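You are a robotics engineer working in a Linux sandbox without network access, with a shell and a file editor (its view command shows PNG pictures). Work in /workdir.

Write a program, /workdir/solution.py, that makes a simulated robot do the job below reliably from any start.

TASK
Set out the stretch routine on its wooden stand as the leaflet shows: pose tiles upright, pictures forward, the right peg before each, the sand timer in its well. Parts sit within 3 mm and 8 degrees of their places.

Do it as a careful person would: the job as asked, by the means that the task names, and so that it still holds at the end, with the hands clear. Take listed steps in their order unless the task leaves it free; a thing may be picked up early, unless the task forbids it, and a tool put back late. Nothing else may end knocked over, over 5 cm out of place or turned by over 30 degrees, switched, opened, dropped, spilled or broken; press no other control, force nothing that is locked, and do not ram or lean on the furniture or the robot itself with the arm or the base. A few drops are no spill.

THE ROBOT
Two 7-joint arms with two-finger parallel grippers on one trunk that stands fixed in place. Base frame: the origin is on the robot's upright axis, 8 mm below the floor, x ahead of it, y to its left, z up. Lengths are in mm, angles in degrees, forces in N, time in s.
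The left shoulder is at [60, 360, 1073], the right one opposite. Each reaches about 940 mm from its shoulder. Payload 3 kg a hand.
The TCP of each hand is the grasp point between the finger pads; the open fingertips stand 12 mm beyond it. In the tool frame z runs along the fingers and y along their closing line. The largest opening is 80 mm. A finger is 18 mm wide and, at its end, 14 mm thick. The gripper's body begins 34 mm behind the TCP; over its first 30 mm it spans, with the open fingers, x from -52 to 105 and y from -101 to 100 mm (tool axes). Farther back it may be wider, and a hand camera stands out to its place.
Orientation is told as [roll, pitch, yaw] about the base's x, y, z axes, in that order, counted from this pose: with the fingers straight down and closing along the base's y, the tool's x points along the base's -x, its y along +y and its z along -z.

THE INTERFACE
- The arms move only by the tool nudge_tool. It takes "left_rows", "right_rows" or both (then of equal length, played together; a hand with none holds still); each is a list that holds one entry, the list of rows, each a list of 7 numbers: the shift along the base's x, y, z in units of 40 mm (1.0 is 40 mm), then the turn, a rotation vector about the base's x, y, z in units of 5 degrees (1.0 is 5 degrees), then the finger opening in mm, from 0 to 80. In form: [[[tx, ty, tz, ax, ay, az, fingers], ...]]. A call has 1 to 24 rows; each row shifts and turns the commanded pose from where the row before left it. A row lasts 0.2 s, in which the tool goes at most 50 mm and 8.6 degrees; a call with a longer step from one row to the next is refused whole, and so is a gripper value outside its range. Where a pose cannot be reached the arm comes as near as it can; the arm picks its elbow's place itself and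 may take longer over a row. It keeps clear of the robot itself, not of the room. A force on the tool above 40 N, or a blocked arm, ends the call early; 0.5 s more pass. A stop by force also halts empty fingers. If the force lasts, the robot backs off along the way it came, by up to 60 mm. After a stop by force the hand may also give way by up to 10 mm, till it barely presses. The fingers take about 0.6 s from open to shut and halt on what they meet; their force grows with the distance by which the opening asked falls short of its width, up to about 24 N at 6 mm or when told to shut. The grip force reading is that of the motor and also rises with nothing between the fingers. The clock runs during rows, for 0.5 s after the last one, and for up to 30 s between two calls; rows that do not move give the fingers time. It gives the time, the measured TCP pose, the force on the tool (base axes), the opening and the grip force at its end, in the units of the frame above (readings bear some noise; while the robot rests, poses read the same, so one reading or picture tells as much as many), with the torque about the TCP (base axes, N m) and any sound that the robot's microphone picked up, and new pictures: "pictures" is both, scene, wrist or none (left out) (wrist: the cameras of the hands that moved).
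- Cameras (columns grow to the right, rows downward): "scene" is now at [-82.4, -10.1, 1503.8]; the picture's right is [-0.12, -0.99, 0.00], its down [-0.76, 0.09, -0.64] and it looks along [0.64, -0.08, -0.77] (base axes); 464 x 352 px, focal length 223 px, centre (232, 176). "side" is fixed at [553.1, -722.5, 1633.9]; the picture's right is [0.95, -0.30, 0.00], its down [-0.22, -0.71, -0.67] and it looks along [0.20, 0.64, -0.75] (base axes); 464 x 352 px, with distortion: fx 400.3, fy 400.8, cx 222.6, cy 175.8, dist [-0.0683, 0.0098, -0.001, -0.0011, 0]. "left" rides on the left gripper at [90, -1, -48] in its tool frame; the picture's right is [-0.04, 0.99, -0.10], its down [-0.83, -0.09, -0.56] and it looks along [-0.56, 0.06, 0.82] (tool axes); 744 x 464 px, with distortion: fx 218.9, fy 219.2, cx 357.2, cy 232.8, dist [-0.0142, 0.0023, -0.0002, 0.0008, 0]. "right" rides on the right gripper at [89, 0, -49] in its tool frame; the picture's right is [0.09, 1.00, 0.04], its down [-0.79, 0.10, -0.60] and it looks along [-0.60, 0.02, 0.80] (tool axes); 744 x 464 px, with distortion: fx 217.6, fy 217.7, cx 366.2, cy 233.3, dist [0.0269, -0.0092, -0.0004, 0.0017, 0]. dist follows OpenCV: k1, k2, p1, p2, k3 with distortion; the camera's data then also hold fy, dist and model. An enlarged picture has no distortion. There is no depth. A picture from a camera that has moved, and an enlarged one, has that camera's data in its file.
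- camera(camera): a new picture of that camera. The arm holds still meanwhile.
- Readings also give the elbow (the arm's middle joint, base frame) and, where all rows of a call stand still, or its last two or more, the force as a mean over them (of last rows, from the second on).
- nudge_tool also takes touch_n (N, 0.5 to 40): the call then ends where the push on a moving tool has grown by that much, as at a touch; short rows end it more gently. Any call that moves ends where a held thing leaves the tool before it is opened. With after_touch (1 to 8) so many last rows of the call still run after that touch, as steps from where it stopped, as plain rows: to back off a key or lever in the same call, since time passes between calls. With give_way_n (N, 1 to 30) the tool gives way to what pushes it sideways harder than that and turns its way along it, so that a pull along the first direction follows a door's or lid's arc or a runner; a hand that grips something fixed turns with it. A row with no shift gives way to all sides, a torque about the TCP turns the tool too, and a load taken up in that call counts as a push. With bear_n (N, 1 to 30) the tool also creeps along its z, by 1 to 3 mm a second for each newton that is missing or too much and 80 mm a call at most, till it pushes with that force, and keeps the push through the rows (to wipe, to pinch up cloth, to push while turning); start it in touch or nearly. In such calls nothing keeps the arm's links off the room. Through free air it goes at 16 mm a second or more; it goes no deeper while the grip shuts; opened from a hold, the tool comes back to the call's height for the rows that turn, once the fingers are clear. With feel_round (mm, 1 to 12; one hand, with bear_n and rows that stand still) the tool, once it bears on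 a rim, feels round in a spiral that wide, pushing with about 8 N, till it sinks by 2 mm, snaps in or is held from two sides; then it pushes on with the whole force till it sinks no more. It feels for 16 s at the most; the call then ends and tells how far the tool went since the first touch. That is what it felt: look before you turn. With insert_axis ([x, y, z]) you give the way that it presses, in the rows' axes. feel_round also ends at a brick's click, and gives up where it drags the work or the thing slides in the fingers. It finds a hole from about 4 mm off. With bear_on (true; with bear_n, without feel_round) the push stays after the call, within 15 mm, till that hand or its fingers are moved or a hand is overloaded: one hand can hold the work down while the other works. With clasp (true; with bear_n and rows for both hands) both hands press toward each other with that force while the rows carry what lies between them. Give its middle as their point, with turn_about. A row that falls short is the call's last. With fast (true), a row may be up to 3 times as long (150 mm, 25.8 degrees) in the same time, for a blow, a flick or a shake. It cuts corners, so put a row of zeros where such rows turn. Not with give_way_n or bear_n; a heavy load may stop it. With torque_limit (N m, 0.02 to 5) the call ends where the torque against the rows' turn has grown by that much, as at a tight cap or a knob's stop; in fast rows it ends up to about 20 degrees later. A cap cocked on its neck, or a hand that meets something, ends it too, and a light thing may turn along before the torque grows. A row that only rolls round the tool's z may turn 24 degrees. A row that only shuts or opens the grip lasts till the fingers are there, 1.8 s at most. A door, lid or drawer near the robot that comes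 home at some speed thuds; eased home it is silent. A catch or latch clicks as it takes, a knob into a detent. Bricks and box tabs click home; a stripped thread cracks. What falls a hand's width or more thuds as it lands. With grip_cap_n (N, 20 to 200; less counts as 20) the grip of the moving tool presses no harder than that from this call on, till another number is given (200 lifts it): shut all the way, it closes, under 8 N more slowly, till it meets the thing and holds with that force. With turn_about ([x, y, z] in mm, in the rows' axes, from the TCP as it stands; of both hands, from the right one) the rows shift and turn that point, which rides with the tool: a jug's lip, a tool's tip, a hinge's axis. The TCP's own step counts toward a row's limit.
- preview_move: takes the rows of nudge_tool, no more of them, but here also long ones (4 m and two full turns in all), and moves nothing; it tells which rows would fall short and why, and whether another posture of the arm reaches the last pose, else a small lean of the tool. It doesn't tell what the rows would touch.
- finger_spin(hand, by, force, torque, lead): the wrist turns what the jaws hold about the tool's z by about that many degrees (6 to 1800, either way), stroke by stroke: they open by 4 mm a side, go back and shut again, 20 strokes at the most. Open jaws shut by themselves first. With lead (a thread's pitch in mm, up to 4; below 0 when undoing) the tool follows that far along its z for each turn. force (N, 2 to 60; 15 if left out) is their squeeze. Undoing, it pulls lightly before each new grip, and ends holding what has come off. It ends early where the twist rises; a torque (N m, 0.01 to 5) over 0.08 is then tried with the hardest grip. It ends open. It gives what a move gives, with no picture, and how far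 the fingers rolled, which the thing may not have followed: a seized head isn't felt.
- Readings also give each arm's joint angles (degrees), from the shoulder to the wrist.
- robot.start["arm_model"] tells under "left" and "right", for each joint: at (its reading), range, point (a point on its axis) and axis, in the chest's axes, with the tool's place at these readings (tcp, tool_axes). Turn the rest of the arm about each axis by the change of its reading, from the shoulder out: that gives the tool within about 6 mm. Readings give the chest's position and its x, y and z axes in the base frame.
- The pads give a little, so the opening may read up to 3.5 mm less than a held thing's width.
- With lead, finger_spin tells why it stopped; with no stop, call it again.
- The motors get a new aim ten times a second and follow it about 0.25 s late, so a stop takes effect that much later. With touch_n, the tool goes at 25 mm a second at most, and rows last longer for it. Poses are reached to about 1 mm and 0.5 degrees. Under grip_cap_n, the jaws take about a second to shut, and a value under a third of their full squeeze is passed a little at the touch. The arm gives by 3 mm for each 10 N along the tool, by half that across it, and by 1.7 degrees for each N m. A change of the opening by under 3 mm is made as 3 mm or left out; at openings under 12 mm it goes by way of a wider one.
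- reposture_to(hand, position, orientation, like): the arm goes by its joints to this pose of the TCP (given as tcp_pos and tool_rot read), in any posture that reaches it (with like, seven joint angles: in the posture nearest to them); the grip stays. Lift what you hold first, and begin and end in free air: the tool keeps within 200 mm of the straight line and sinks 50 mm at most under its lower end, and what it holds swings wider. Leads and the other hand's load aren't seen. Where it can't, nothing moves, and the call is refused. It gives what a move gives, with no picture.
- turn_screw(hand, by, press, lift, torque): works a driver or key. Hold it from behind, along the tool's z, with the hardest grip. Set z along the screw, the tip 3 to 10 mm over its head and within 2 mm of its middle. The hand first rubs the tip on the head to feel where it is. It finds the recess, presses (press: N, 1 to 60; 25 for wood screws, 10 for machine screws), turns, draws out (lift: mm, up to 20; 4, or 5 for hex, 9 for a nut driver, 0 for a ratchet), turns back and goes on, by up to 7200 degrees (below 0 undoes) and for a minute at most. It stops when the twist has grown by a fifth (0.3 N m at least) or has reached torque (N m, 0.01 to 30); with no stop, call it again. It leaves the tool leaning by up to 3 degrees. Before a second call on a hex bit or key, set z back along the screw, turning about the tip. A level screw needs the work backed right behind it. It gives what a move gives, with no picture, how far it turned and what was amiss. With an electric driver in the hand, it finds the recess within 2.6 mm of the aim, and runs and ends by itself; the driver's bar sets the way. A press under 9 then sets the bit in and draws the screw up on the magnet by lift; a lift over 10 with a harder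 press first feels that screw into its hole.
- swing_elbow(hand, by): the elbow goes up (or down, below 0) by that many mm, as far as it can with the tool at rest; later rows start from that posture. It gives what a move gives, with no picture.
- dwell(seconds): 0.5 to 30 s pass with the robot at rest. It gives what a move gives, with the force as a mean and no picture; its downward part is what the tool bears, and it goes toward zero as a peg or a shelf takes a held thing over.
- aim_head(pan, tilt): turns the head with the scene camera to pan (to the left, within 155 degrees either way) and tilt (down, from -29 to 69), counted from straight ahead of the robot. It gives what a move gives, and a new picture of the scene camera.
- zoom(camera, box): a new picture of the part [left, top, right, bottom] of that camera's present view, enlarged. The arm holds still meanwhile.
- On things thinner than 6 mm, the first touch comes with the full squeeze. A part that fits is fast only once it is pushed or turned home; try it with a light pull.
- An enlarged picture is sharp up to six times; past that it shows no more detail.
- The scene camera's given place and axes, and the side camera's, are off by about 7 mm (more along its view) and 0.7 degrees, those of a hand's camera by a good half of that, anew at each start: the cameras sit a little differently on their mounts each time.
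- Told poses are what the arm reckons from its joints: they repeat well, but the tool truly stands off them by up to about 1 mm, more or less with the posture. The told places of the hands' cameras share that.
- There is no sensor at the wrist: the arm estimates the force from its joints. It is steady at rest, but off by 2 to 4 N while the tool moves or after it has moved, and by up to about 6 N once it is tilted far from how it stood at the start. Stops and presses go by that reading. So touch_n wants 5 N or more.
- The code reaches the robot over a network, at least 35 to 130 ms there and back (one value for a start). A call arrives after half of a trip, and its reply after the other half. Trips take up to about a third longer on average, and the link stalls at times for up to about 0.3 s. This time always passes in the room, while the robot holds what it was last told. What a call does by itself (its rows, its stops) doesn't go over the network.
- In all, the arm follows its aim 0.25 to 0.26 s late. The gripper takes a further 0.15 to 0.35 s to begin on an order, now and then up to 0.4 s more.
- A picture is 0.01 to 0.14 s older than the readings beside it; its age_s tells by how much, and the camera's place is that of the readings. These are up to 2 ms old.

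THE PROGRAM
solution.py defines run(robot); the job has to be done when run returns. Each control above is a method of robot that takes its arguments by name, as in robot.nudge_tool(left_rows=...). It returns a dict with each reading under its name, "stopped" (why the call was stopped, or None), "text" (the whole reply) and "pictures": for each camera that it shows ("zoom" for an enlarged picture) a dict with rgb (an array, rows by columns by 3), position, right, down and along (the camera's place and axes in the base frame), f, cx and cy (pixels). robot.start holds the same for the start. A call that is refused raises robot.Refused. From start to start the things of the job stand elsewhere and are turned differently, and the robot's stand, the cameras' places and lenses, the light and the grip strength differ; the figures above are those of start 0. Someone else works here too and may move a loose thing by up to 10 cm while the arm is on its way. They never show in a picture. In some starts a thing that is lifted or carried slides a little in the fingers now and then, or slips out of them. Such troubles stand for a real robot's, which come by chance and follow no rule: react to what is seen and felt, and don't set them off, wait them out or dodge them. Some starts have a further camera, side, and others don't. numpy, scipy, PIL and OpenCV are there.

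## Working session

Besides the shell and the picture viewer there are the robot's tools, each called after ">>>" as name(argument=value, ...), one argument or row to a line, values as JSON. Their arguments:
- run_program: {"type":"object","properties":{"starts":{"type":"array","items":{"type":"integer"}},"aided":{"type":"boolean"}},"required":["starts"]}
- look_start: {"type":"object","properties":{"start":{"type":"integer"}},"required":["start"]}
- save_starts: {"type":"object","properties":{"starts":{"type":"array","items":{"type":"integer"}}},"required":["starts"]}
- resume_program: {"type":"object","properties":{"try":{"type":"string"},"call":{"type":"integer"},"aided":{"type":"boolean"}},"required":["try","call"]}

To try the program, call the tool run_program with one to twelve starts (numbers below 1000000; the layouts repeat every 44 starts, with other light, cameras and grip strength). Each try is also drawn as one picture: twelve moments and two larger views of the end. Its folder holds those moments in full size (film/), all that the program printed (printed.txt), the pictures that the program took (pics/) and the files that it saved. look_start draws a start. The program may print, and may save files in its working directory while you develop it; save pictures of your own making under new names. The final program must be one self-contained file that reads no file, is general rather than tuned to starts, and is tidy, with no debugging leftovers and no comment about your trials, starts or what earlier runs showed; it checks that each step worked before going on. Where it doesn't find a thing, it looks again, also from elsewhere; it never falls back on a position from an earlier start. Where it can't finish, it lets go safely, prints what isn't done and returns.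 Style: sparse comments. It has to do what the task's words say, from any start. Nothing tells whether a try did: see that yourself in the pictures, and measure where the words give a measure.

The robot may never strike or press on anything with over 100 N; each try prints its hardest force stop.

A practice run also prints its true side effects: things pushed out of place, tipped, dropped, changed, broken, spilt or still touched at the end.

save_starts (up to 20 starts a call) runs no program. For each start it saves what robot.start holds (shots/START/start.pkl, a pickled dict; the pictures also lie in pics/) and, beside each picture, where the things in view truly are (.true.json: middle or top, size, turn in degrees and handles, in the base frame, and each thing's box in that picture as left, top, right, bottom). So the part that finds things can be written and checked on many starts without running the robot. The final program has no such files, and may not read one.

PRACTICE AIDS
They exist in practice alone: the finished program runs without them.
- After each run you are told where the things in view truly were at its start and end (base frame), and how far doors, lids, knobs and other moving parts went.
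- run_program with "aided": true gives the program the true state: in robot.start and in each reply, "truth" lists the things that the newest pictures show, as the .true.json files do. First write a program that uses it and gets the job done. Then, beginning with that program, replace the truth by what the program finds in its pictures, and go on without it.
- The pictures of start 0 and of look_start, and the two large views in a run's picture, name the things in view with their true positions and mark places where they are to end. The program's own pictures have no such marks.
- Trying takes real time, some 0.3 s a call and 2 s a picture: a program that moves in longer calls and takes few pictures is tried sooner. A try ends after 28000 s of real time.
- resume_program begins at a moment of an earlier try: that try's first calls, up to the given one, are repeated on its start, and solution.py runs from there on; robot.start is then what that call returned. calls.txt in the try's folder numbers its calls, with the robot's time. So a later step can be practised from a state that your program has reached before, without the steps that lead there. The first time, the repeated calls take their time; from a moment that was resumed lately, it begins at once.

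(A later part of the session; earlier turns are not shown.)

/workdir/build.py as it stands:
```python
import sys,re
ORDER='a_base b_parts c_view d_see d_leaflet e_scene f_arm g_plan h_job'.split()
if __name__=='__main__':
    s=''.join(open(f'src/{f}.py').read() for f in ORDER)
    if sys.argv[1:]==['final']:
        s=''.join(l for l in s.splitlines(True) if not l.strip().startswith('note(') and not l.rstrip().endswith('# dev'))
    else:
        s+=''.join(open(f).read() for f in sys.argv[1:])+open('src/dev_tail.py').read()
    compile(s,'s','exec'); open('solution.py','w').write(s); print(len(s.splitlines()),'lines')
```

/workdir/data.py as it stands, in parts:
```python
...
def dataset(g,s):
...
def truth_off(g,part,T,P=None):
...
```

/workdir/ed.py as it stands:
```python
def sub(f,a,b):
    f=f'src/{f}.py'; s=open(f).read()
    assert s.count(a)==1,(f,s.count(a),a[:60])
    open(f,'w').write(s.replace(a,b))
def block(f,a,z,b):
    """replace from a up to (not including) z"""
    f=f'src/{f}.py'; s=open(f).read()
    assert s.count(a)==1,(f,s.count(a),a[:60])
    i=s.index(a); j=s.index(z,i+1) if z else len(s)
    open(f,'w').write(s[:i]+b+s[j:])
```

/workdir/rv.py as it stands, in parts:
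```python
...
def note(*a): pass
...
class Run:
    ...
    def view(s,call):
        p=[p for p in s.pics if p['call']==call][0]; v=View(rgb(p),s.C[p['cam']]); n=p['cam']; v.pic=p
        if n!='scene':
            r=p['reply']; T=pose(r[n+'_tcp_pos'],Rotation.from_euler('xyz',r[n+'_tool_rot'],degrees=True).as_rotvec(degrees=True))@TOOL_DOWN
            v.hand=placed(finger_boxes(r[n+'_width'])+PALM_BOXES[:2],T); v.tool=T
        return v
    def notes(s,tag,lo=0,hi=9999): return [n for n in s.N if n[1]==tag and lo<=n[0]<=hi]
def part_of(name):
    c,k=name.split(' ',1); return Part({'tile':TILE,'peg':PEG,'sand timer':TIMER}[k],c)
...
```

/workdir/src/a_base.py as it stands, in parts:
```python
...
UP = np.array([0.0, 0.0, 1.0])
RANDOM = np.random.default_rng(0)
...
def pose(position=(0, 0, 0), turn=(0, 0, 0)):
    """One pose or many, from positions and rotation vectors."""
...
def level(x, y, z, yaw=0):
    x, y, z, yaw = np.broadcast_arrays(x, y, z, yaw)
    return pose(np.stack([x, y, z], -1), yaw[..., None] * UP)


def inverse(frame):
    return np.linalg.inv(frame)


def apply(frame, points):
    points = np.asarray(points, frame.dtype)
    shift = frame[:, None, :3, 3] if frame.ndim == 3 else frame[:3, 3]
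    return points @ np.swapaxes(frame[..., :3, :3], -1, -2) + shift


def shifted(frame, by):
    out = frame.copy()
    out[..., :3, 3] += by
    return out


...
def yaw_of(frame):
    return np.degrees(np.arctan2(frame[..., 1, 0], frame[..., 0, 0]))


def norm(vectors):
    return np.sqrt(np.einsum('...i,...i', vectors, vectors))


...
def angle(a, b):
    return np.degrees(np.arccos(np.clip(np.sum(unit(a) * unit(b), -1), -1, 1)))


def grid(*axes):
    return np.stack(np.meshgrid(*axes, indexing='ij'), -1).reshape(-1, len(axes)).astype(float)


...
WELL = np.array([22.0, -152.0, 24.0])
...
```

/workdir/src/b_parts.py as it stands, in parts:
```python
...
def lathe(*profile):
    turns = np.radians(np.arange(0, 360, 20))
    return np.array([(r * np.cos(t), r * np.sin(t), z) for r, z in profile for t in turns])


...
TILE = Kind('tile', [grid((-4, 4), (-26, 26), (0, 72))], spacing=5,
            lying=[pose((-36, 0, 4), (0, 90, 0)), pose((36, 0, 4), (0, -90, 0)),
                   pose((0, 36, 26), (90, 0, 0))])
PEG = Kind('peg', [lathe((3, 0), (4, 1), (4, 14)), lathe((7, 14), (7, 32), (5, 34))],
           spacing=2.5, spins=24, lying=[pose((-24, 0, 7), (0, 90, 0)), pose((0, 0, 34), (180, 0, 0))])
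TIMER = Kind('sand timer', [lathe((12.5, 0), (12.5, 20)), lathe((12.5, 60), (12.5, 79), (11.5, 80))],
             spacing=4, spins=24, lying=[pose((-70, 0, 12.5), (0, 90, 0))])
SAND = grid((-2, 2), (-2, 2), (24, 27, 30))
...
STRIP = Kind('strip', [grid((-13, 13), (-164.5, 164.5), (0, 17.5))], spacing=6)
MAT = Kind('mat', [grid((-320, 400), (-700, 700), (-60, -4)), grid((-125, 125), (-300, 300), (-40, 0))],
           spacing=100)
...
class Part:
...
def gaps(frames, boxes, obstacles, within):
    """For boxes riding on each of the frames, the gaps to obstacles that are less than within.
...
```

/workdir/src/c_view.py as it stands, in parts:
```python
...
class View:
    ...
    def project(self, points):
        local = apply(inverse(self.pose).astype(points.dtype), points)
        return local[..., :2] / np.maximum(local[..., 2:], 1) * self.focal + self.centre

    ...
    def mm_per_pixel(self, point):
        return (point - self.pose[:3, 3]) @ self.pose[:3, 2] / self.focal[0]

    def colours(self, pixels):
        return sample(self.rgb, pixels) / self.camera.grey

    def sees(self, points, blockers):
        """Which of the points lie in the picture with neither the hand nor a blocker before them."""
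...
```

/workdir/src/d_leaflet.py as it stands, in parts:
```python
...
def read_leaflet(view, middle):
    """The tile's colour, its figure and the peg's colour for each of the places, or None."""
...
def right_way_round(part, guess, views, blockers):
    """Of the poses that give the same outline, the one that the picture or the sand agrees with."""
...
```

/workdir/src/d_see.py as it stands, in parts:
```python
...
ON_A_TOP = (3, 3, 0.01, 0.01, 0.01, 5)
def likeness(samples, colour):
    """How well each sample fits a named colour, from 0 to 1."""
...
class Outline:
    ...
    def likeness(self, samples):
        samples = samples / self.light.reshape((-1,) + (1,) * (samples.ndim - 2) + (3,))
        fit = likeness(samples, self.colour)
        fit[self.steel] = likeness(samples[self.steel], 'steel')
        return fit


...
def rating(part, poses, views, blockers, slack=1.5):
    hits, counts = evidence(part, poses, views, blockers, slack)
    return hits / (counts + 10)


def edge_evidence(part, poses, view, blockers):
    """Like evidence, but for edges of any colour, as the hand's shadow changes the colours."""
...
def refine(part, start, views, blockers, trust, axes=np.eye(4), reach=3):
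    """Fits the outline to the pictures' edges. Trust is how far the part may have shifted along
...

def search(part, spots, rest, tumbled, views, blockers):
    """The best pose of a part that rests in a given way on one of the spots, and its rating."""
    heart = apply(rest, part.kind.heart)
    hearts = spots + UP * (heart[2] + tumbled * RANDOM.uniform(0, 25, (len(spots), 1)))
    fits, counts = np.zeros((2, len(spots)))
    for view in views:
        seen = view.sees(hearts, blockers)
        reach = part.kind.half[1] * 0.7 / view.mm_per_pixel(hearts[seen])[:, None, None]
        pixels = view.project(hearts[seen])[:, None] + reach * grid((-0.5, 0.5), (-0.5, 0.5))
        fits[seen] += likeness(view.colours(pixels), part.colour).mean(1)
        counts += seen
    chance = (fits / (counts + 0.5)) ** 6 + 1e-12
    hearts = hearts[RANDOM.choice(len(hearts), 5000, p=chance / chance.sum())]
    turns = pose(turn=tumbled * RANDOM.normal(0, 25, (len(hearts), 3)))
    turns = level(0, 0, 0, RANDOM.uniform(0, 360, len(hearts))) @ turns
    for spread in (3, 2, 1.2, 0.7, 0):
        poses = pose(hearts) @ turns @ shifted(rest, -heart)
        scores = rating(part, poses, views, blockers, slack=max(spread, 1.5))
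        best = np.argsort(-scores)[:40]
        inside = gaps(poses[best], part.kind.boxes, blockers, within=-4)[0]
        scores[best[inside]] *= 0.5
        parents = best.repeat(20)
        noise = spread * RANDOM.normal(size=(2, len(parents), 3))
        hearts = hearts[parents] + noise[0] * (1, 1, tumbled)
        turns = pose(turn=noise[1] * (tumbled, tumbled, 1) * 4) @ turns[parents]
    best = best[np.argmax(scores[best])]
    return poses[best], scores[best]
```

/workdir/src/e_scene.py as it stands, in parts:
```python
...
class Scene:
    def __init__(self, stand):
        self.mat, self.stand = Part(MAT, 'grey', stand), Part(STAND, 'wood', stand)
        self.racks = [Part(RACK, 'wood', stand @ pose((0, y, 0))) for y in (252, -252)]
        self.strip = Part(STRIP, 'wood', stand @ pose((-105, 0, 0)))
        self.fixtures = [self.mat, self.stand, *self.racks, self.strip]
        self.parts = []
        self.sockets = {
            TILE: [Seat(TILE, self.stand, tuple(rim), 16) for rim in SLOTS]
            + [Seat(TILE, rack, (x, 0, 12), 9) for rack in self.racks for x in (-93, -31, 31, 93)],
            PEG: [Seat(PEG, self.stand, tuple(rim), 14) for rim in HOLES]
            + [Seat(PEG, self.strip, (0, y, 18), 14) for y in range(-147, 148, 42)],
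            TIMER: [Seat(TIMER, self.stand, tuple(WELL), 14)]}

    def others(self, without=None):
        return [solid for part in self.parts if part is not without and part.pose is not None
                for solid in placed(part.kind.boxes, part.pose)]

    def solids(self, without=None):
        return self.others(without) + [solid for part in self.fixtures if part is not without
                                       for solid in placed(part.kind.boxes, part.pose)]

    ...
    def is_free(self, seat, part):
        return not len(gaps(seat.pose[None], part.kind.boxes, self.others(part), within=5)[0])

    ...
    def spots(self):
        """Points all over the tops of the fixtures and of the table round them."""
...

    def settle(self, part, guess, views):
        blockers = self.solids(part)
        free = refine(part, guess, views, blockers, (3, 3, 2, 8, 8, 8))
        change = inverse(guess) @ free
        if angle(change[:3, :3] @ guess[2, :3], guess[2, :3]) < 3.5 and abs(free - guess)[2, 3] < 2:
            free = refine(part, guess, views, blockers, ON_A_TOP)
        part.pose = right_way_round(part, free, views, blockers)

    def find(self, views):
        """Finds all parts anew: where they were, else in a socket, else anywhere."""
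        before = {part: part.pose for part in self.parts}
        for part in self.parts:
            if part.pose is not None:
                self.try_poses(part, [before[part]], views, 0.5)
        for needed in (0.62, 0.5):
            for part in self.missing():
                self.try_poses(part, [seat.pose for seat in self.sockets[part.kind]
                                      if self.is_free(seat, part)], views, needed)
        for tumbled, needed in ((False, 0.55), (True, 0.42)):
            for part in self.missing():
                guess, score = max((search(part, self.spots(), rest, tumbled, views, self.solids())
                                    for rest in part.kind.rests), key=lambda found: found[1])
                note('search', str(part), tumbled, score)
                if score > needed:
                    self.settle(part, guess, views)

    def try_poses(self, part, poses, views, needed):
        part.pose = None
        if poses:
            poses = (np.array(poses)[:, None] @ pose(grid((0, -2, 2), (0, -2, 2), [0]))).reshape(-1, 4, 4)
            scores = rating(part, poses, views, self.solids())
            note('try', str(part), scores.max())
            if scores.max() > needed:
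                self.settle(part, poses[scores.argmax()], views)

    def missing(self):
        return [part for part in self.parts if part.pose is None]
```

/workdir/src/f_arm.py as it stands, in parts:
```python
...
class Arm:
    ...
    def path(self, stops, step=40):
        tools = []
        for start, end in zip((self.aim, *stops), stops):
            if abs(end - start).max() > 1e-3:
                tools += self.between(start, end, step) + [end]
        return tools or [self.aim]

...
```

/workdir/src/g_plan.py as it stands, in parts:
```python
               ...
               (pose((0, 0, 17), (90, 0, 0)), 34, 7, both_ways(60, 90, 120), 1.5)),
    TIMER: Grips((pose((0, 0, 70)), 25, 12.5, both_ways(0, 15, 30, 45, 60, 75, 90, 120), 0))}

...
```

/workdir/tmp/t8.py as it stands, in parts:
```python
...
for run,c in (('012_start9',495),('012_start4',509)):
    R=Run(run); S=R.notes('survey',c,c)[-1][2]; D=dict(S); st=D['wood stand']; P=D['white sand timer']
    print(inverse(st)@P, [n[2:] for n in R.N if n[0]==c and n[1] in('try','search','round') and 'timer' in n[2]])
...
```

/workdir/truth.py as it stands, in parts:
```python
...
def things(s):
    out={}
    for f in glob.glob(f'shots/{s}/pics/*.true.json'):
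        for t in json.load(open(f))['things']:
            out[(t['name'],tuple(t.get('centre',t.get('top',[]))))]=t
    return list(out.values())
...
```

View /workdir/tmp/a.png

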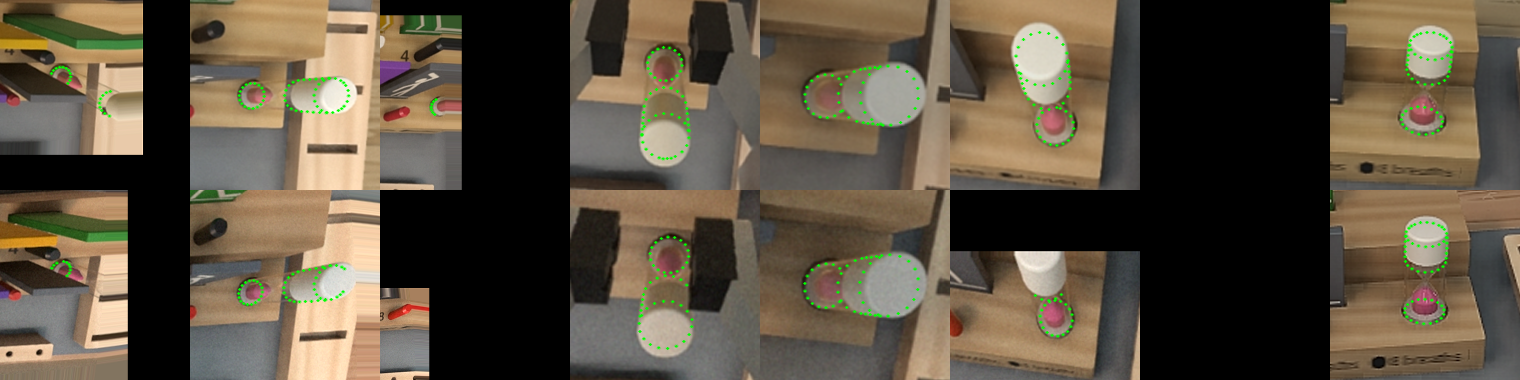

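View /workdir/tmp/b.png

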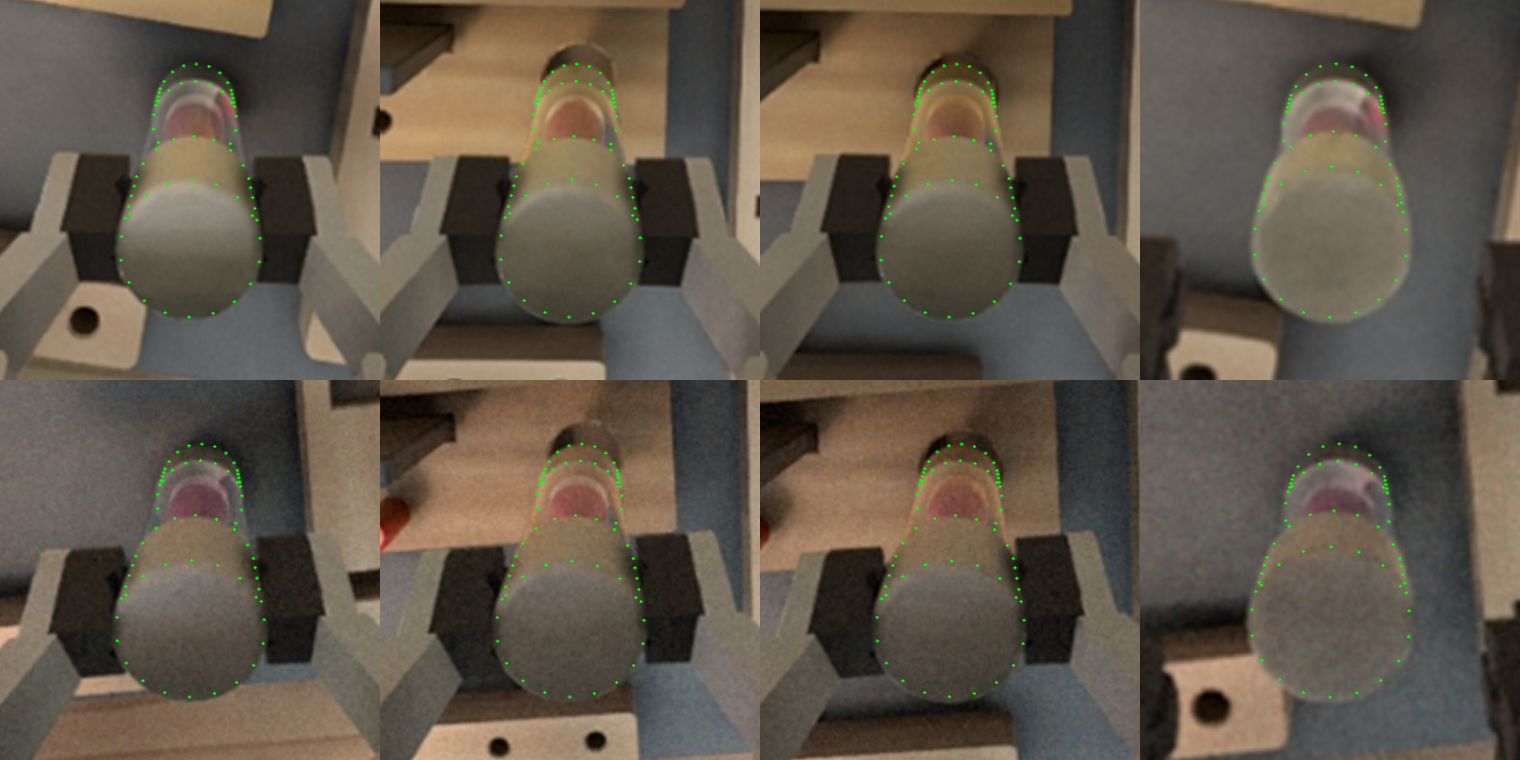

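```bash
cd /workdir && python - <<'E'
from ed import *
sub('b_parts',"[lathe((12.5, 0), (12.5, 20)), lathe((12.5, 60), (12.5, 79), (11.5, 80))]","[lathe((13, 0), (13, 20)), lathe((13, 60), (13, 78), (11, 80))]")
sub('b_parts',"(-70, 0, 12.5)","(-70, 0, 13)")
sub('g_plan',"25, 12.5,","26, 13,")
sub('e_scene',"tuple(WELL), 14)","tuple(WELL), 16)")
E
cat >> rv.py <<'E'
def survey_of(R,c):
    S=R.notes('survey',c,c)[-1][2]; sc=Scene(R.stand)
    for f,(n,P) in zip(sc.fixtures,S[17:]): f.pose=P
    for n,P in S[:17]: p=part_of(n); p.pose=P; sc.parts.append(p)
    V=[R.view(p['call']) for p in R.pics if c-25<p['call']<=c and (p['cam']!='scene' or p['zoom'])][-8:]
    return sc,V
E
cat > tmp/t9.py <<'E'
import sys; sys.path.insert(0,'.')
from rv import *
def both(p,P,V,B):
    E=sum(np.array(edge_evidence(p,P[None],v,B)) for v in V)
    return '%.2f/%.2f'%(rating(p,P[None],V,B)[0],E[0,0]/(E[1,0]+10))
for a in sys.argv[1:]:
    run,c=a.split(':'); R=Run(run); sc,V=survey_of(R,int(c))
    print(a,'TRUE',*[p.colour[:3]+p.kind.name[0]+' '+both(p,refine(p,p.pose,V,sc.solids(p),(1,1,2,1,1,1)),V,sc.solids(p)) for p in sc.parts])
    out=[]
    for n in ('grey tile','white peg','black peg','red peg','white sand timer','green tile','orange tile'):
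        p=part_of(n)
        for tumbled in (False,True):
            g,s=max((search(p,sc.spots(),rest,tumbled,V,sc.solids()) for rest in p.kind.rests),key=lambda f:f[1])
            g=refine(p,g,V,sc.solids(),(3,3,2,8,8,8))
            out.append(f'{p.colour[:3]}{p.kind.name[0]} {s:.2f} '+both(p,g,V,sc.solids()))
    print('  FALSE',*out,flush=True)
E
python tmp/t9.py 012_start9:52 012_start9:495 > tmp/o1 & python tmp/t9.py 012_start4:450 012_start2:50 > tmp/o2; wait; cat tmp/o1 tmp/o2
```

```text
012_start9:52 TRUE pint 0.80/0.63 orat 0.86/0.64 yelt 0.82/0.63 gret 0.83/0.62 teat 0.83/0.62 blut 0.76/0.63 purt 0.76/0.65 gret 0.71/0.60 whis 0.63/0.57 redp 0.85/0.66 whip 0.76/0.58 whip 0.75/0.58 blap 0.76/0.67 blap 0.78/0.59 redp 0.80/0.65 whip 0.74/0.52 redp 0.86/0.52
  FALSE gret 0.43 0.44/0.40 gret 0.36 0.37/0.22 whip 0.35 0.35/0.19 whip 0.64 0.70/0.31 blap 0.51 0.44/0.27 blap 0.57 0.52/0.25 redp 0.33 0.52/0.24 redp 0.41 0.81/0.48 whis 0.25 0.42/0.41 whis 0.24 0.52/0.48 gret 0.29 0.27/0.24 gret 0.38 0.35/0.30 orat 0.23 0.45/0.55 orat 0.34 0.85/0.64
012_start9:495 TRUE pint 0.76/0.56 orat 0.89/0.62 yelt 0.91/0.61 gret 0.81/0.66 teat 0.86/0.65 blut 0.78/0.61 purt 0.70/0.57 gret 0.66/0.59 whis 0.62/0.59 redp 0.87/0.60 whip 0.83/0.58 whip 0.86/0.60 blap 0.67/0.63 blap 0.67/0.67 redp 0.87/0.60 whip 0.81/0.59 redp 0.90/0.61
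  FALSE gret 0.42 0.43/0.41 gret 0.41 0.39/0.24 whip 0.36 0.38/0.31 whip 0.62 0.68/0.30 blap 0.49 0.47/0.19 blap 0.56 0.53/0.26 redp 0.26 0.49/0.33 redp 0.40 0.76/0.55 whis 0.27 0.32/0.30 whis 0.32 0.28/0.17 gret 0.28 0.27/0.23 gret 0.38 0.35/0.30 orat 0.23 0.36/0.40 orat 0.35 0.74/0.40
012_start4:450 TRUE pint 0.77/0.61 orat 0.83/0.61 yelt 0.85/0.59 gret 0.77/0.63 teat 0.79/0.59 blut 0.79/0.62 purt 0.67/0.59 gret 0.61/0.55 whis 0.62/0.52 redp 0.90/0.61 whip 0.79/0.59 whip 0.75/0.52 blap 0.70/0.62 blap 0.61/0.54 redp 0.87/0.54 whip 0.85/0.58 redp 0.86/0.54
  FALSE gret 0.36 0.34/0.20 gret 0.42 0.40/0.34 whip 0.41 0.38/0.14 whip 0.64 0.68/0.32 blap 0.61 0.58/0.25 blap 0.65 0.65/0.22 redp 0.37 0.66/0.28 redp 0.38 0.80/0.38 whis 0.28 0.27/0.21 whis 0.33 0.33/0.22 gret 0.44 0.43/0.29 gret 0.54 0.51/0.44 orat 0.59 0.57/0.28 orat 0.60 0.59/0.24
012_start2:50 TRUE pint 0.63/0.60 orat 0.80/0.59 yelt 0.83/0.54 gret 0.79/0.55 teat 0.80/0.63 blut 0.81/0.62 purt 0.77/0.57 gret 0.79/0.58 whis 0.67/0.56 redp 0.86/0.66 whip 0.74/0.55 whip 0.73/0.51 blap 0.76/0.68 blap 0.73/0.58 redp 0.83/0.64 whip 0.72/0.50 redp 0.80/0.66
  FALSE gret 0.38 0.37/0.28 gret 0.44 0.43/0.21 whip 0.46 0.43/0.28 whip 0.36 0.69/0.59 blap 0.62 0.56/0.25 blap 0.63 0.61/0.24 redp 0.34 0.52/0.28 redp 0.28 0.46/0.28 whis 0.35 0.33/0.21 whis 0.36 0.38/0.20 gret 0.47 0.46/0.27 gret 0.58 0.57/0.38 orat 0.48 0.45/0.29 orat 0.50 0.47/0.22
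```

```bash
cd /workdir && python - <<'E'
from ed import *
sub('b_parts',"grid((-125, 125), (-300, 300), (-40, 0))","grid((-135, 135), (-300, 300), (-40, 0))")
block('d_see','def search(',None,'''def certainty(part, poses, views, blockers):
    """How surely the part is at each of the poses, by both its colour and its edges."""
    hits, counts = np.sum([edge_evidence(part, poses, view, blockers) for view in views], axis=0)
    return np.sqrt(rating(part, poses, views, blockers) * hits / (counts + 10))


def closeness(part, poses, view, blockers):
    """How well a picture from close by fits each of the poses; its edges count most."""
    hits, counts = edge_evidence(part, poses, view, blockers)
    return hits / (counts + 5) + 0.3 * rating(part, poses, [view], blockers, slack=1)


def leaders(points, scores, crowd, count):
    """The indices of the best points, with no more than a crowd of them close together."""
    chosen = []
    for index in np.argsort(-scores):
        if np.sum(norm(points[chosen] - points[index]) < 15) < crowd:
            chosen.append(index)
        if len(chosen) == count:
            break
    return np.array(chosen)


def search(part, spots, rest, tumbled, views, blockers):
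    """The likeliest poses of a part that rests in a given way on one of the spots."""
    heart = apply(rest, part.kind.heart)
    hearts = spots + UP * (heart[2] + tumbled * RANDOM.uniform(0, 25, (len(spots), 1)))
    fits, counts = np.zeros((2, len(spots)))
    for view in views:
        seen = view.sees(hearts, blockers)
        reach = part.kind.half[1] * 0.7 / view.mm_per_pixel(hearts[seen])[:, None, None]
        pixels = view.project(hearts[seen])[:, None] + reach * grid((-0.5, 0.5), (-0.5, 0.5))
        fits[seen] += likeness(view.colours(pixels), part.colour).mean(1)
        counts += seen
    chance = (fits / (counts + 0.5)) ** 6 + 1e-12
    hearts = hearts[RANDOM.choice(len(hearts), 5000, p=chance / chance.sum())]
    turns = pose(turn=tumbled * RANDOM.normal(0, 25, (len(hearts), 3)))
    turns = level(0, 0, 0, RANDOM.uniform(0, 360, len(hearts))) @ turns
    for spread in (3, 2, 1.2, 0.7, 0.4, 0):
        poses = pose(hearts) @ turns @ shifted(rest, -heart)
        scores = (rating(part, poses, views, blockers, slack=spread) if spread > 1.5
                  else certainty(part, poses, views, blockers))
        best = leaders(hearts, scores, 8, 40)
        parents = best.repeat(20)
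        noise = spread * RANDOM.normal(size=(2, len(parents), 3))
        hearts = hearts[parents] + noise[0] * (1, 1, tumbled)
        turns = pose(turn=noise[1] * (tumbled, tumbled, 1) * 4) @ turns[parents]
    return poses[best[0]]
''')
sub('d_see','"""The likeliest poses of','"""The likeliest pose of')
block('e_scene','    def settle(self',None,'''    def settle(self, part, guess, views):
        """Fits a part to the views; it stays level unless they show that it leans or stands proud."""
        free = refine(part, guess, views, self.solids(), (3, 3, 2, 8, 8, 8))
        change = inverse(guess) @ free
        rise = (apply(free, part.kind.heart) - apply(guess, part.kind.heart))[2]
        if angle(change[:3, :3] @ guess[2, :3], guess[2, :3]) > 3.5 or abs(rise) > 2:
            return free
        return refine(part, guess, views, self.solids(), ON_A_TOP)

    def consider(self, part, guesses, views):
        """Takes the part to be at the best of the guesses, if the views bear that out."""
        part.pose = None
        poses = np.array([self.settle(part, guess, views) for guess in guesses])
        scores = certainty(part, poses, views, self.solids())
        scores[gaps(poses, part.kind.boxes, self.others(), within=-4)[0]] = 0
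        note('try', str(part), scores)
        if scores.max() > 0.48:
            part.pose = right_way_round(part, poses[scores.argmax()], views, self.solids())

    def find(self, views):
        """Finds all parts anew: where they were or in a socket, else anywhere."""
        guesses, near = [], pose(grid((0, -2, 2), (0, -2, 2), [0]))
        for part in self.parts:
            if part.pose is not None:
                self.consider(part, [part.pose], views)
        for part in self.missing():
            for seat in self.sockets[part.kind]:
                scores = rating(part, seat.pose @ near, views, self.solids())
                guesses.append((scores.max(), part, seat, seat.pose @ near[scores.argmax()]))
        for score, part, seat, guess in 2 * sorted(guesses, key=lambda guess: -guess[0]):
            if score > 0.35 and part.pose is None and self.is_free(seat, part):
                self.consider(part, [guess], views)
        for tumbled in (False, True):
            for part in self.missing():
                self.consider(part, [search(part, self.spots(), rest, tumbled, views, self.solids())
                                     for rest in part.kind.rests], views)

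    def missing(self):
        return [part for part in self.parts if part.pose is None]
''')
E
cat > tmp/t_find.py <<'E'
import sys,time; sys.path.insert(0,'.')
from rv import *
from truth import things
NOTES=[]
import rv
rv.note=lambda *a: NOTES.append(a)
for s in map(int,sys.argv[1:]):
    log,V,S,M=dataset(vars(rv),s); sc=Scene(S); T=things(s); NOTES.clear()
    routine=read_leaflet(V[4],apply(S,(350,0,130)))
    sc.parts=[Part(TILE,c,figure=f) for c,f,_ in routine]+[Part(TIMER,'white')]+[Part(PEG,c) for _,_,c in routine]
    if s==int(sys.argv[1]): print([(i,v.camera.name,apply(inverse(S),v.pose[:3,3]).round()) for i,v in enumerate(V)])
    views=eval(os.environ.get('VS','V[2:4]+V[9:11]+V[15:17]+[V[7],V[13]]'))
    t=time.time(); sc.find(views); out=[]
    for p in sc.parts:
        sco=[n[2].max() for n in NOTES if n[0]=='try' and n[1]==str(p)]
        if p.pose is None: out.append(f'MISSING {p} {np.round(sco,2)}'); continue
        off,tt=truth_off(vars(rv),p,T)
        c=certainty(p,p.pose[None],views,sc.solids(p))[0]
        flip=p.kind is TILE and abs((yaw_of(p.pose)-90-tt['yaw']+180)%360-180)>10
        out.append(f"{p.colour[:2]}{p.kind.name[0]}{c:.2f}"+(f'/{norm(off):.1f}' if off is not None else '')+(' FLIP' if flip else '')+(f' T{angle(p.pose[:3,2],UP):.0f}' if p.pose[2,2]<.999 else ''))
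    print(s,round(time.time()-t),*out,flush=True)
E
python tmp/t_find.py 0 1 2 3 4 > tmp/o1 2>&1 & python tmp/t_find.py 5 6 7 8 9 > tmp/o2 2>&1; wait; cat tmp/o1; tail -n +2 tmp/o2
```

```text
[(0, 'scene', array([-794.,   33.,  699.])), (1, 'scene', array([-794.,   33.,  699.])), (2, 'scene', array([-794.,   33.,  699.])), (3, 'scene', array([-794.,   33.,  699.])), (4, 'scene', array([-794.,   33.,  699.])), (5, 'left', array([-70.,  39., 161.])), (6, 'left', array([-24., 178., 183.])), (7, 'left', array([ 53.,  30., 202.])), (8, 'left', array([ 35.,  30., 229.])), (9, 'left', array([ -1., 131., 239.])), (10, 'left', array([-99., 202., 239.])), (11, 'right', array([-54.,  39., 167.])), (12, 'right', array([ -37., -118.,  183.])), (13, 'right', array([ 52.,  21., 206.])), (14, 'right', array([ 31.,  21., 231.])), (15, 'right', array([  -6., -138.,  243.])), (16, 'right', array([-107., -207.,  243.]))]
0 114 pit0.65/0.7 ort0.63/0.9 yet0.64/1.1 FLIP grt0.70/1.4 tet0.69/1.0 blt0.66/1.5 put0.66/0.9 grt0.56/0.8 whs0.56 rep0.79/1.0 whp0.69/0.6 whp0.65/0.7 blp0.70/1.1 blp0.65/1.0 T90 rep0.76/0.9 whp0.68/1.2 rep0.64/1.1
1 90 pit0.66/0.6 ort0.61/0.7 yet0.63/0.7 grt0.64/0.7 tet0.72/0.5 blt0.67/0.5 put0.63/0.6 grt0.64/0.6 whs0.60 rep0.81/0.8 whp0.66/0.3 whp0.66/1.0 blp0.74/0.7 blp0.68/0.9 rep0.76/0.8 whp0.61/0.7 rep0.59/1.2 T99
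2 52 pit0.56/1.1 ort0.67/0.7 yet0.70/0.8 grt0.64/1.5 tet0.66/0.9 blt0.65/0.6 put0.62/1.0 grt0.64/1.0 whs0.60 rep0.78/0.7 whp0.63/0.6 whp0.67/0.6 blp0.73/0.7 blp0.67/0.8 rep0.78/0.6 whp0.63/0.7 rep0.75/0.8
3 58 pit0.65/0.5 ort0.67/0.2 yet0.62/0.5 grt0.62/1.4 tet0.63/1.8 blt0.68/0.4 put0.60/1.0 grt0.64/0.1 whs0.59 rep0.80/0.4 whp0.67/0.2 whp0.65/0.6 blp0.68/0.3 blp0.66/0.2 rep0.77/0.1 whp0.61/0.1 rep0.75/0.1
4 29 pit0.66/1.6 ort0.66/1.7 yet0.62/1.2 grt0.64/1.9 tet0.63/0.9 blt0.67/1.0 put0.68/1.4 grt0.60/1.7 whs0.56 rep0.77/1.4 whp0.64/0.7 whp0.61/0.7 blp0.73/0.7 blp0.72/1.0 rep0.75/0.6 whp0.66/0.7 rep0.76/0.7
5 89 pit0.62/2.4 ort0.67/0.9 yet0.67/1.1 grt0.63/1.3 tet0.68/2.2 blt0.68/1.2 put0.66/1.0 grt0.58/0.9 whs0.61 rep0.79/1.1 whp0.71/0.9 whp0.70/0.9 blp0.69/1.0 blp0.64/0.9 rep0.79/0.9 whp0.68/1.1 rep0.67/1.1 T90
6 133 pit0.67/0.3 ort0.65/0.1 yet0.67/0.6 grt0.65/0.4 tet0.67/0.7 blt0.65/0.6 put0.61/0.7 grt0.66/0.5 whs0.61 rep0.75/0.5 whp0.69/0.5 whp0.65/0.5 blp0.72/0.6 blp0.68/0.5 T88 rep0.74/0.6 whp0.71/0.3 rep0.71/0.5
7 90 pit0.67/2.0 ort0.70/2.1 yet0.72/2.2 grt0.65/1.2 tet0.61/1.1 blt0.63/1.5 put0.61/1.2 grt0.51/1.1 whs0.57 rep0.78/1.4 whp0.66/1.3 whp0.68/1.5 blp0.72/1.6 blp0.64/1.3 rep0.78/1.6 whp0.61/1.2 rep0.75/1.6
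8 42 pit0.59/0.7 ort0.64/1.3 yet0.66/1.1 grt0.65/0.8 tet0.70/1.2 blt0.64/1.3 put0.58/0.4 grt0.57/0.6 whs0.53 rep0.74/0.2 whp0.66/0.3 whp0.64/0.7 blp0.68/0.6 blp0.69/0.5 rep0.73/0.3 whp0.65/0.6 rep0.73/0.5
9 44 pit0.64/0.9 ort0.67/0.9 yet0.71/0.6 grt0.65/0.7 tet0.68/0.9 blt0.63/0.8 put0.57/1.1 grt0.55/0.5 whs0.59 rep0.74/0.7 whp0.70/0.8 whp0.69/0.7 blp0.70/0.5 blp0.65/0.4 rep0.72/0.5 whp0.63/0.4 rep0.68/1.0 T90
```

```bash
cd /workdir && python - <<'E'
from ed import *
sub('e_scene','''            for seat in self.sockets[part.kind]:
                scores = rating(part, seat.pose @ near, views, self.solids())
                guesses.append((scores.max(), part, seat, seat.pose @ near[scores.argmax()]))
''','''            seats = self.sockets[part.kind]
            poses = np.concatenate([seat.pose @ near for seat in seats])
            for seat, scores in zip(seats, rating(part, poses, views, self.solids()).reshape(len(seats), -1)):
                guesses.append((scores.max(), part, seat, seat.pose @ near[scores.argmax()]))
''')
E
export OMP_NUM_THREADS=1 OPENBLAS_NUM_THREADS=1; python -m cProfile -s cumtime tmp/t_find.py 0 | cut -c1-200 | sed -n 2,42p
```

```text
0 55 pit0.65/0.7 ort0.63/0.9 yet0.64/1.1 FLIP grt0.70/1.4 tet0.69/1.0 blt0.66/1.5 put0.66/0.9 grt0.56/0.8 whs0.56 rep0.79/1.0 whp0.69/0.6 whp0.65/0.7 blp0.70/1.1 blp0.65/1.0 T90 rep0.76/0.9 whp0.68/1.
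         6936313 function calls (6919137 primitive calls) in 56.569 seconds

   Ordered by: cumulative time

   ncalls  tottime  percall  cumtime  percall filename:lineno(function)
    546/1    0.005    0.000   56.570   56.570 {built-in method builtins.exec}
        1    0.001    0.001   56.570   56.570 t_find.py:1(<module>)
        1    0.002    0.002   54.645   54.645 e_scene:109(find)
       12    0.164    0.014   49.441    4.120 d_see:155(search)
     3944   15.619    0.004   44.156    0.011 d_see:21(__init__)
      123    0.019    0.000   34.080    0.277 d_see:76(rating)
      123    0.511    0.004   34.061    0.277 d_see:60(evidence)
       82    0.007    0.000   26.686    0.325 d_see:132(certainty)
     4360   12.792    0.003   19.724    0.005 c_view:45(sees)
      656    0.424    0.001   15.292    0.023 d_see:81(edge_evidence)
    16382    3.558    0.000    5.280    0.000 c_view:32(project)
    97769    0.037    0.000    4.864    0.000 einsumfunc.py:1057(einsum)
    97769    4.827    0.000    4.827    0.000 {built-in method numpy._core._multiarray_umath.c_einsum}
       17    0.001    0.000    4.308    0.253 e_scene:99(consider)
   170595    3.898    0.000    3.898    0.000 {method 'reduce' of 'numpy.ufunc' objects}
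       25    0.001    0.000    3.612    0.144 e_scene:90(settle)
       48    0.177    0.004    3.607    0.075 d_see:96(refine)
    15818    1.105    0.000    3.044    0.000 d_see:8(likeness)
     6576    0.246    0.000    2.683    0.000 d_see:53(likeness)
    81953    0.424    0.000    2.645    0.000 a_base:67(norm)
    18066    0.100    0.000    2.290    0.000 c_view:87(sample)
     4366    0.836    0.000    2.121    0.000 c_view:36(shows)
    12812    0.468    0.000    1.884    0.000 c_view:42(colours)
    38256    0.024    0.000    1.685    0.000 {method 'max' of 'numpy.ndarray' objects}
    38267    0.014    0.000    1.661    0.000 _methods.py:41(_amax)
   186432    0.098    0.000    1.570    0.000 fromnumeric.py:51(_wrapfunc)
   130445    0.047    0.000    1.523    0.000 fromnumeric.py:2018(nonzero)
    33884    0.233    0.000    1.502    0.000 _arraypad_impl.py:544(pad)
   130445    1.394    0.000    1.394    0.000 {method 'nonzero' of 'numpy.ndarray' objects}
    19624    1.313    0.000    1.361    0.000 a_base:47(apply)
     4515    0.007    0.000    1.331    0.000 {method 'all' of 'numpy.ndarray' objects}
     4645    0.004    0.000    1.325    0.000 _methods.py:66(_all)
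    18078    1.284    0.000    1.284    0.000 {remap}
     2624    0.123    0.000    1.257    0.000 d_see:88(change)
       72    0.003    0.000    1.030    0.014 __init__.py:1(<module>)
```

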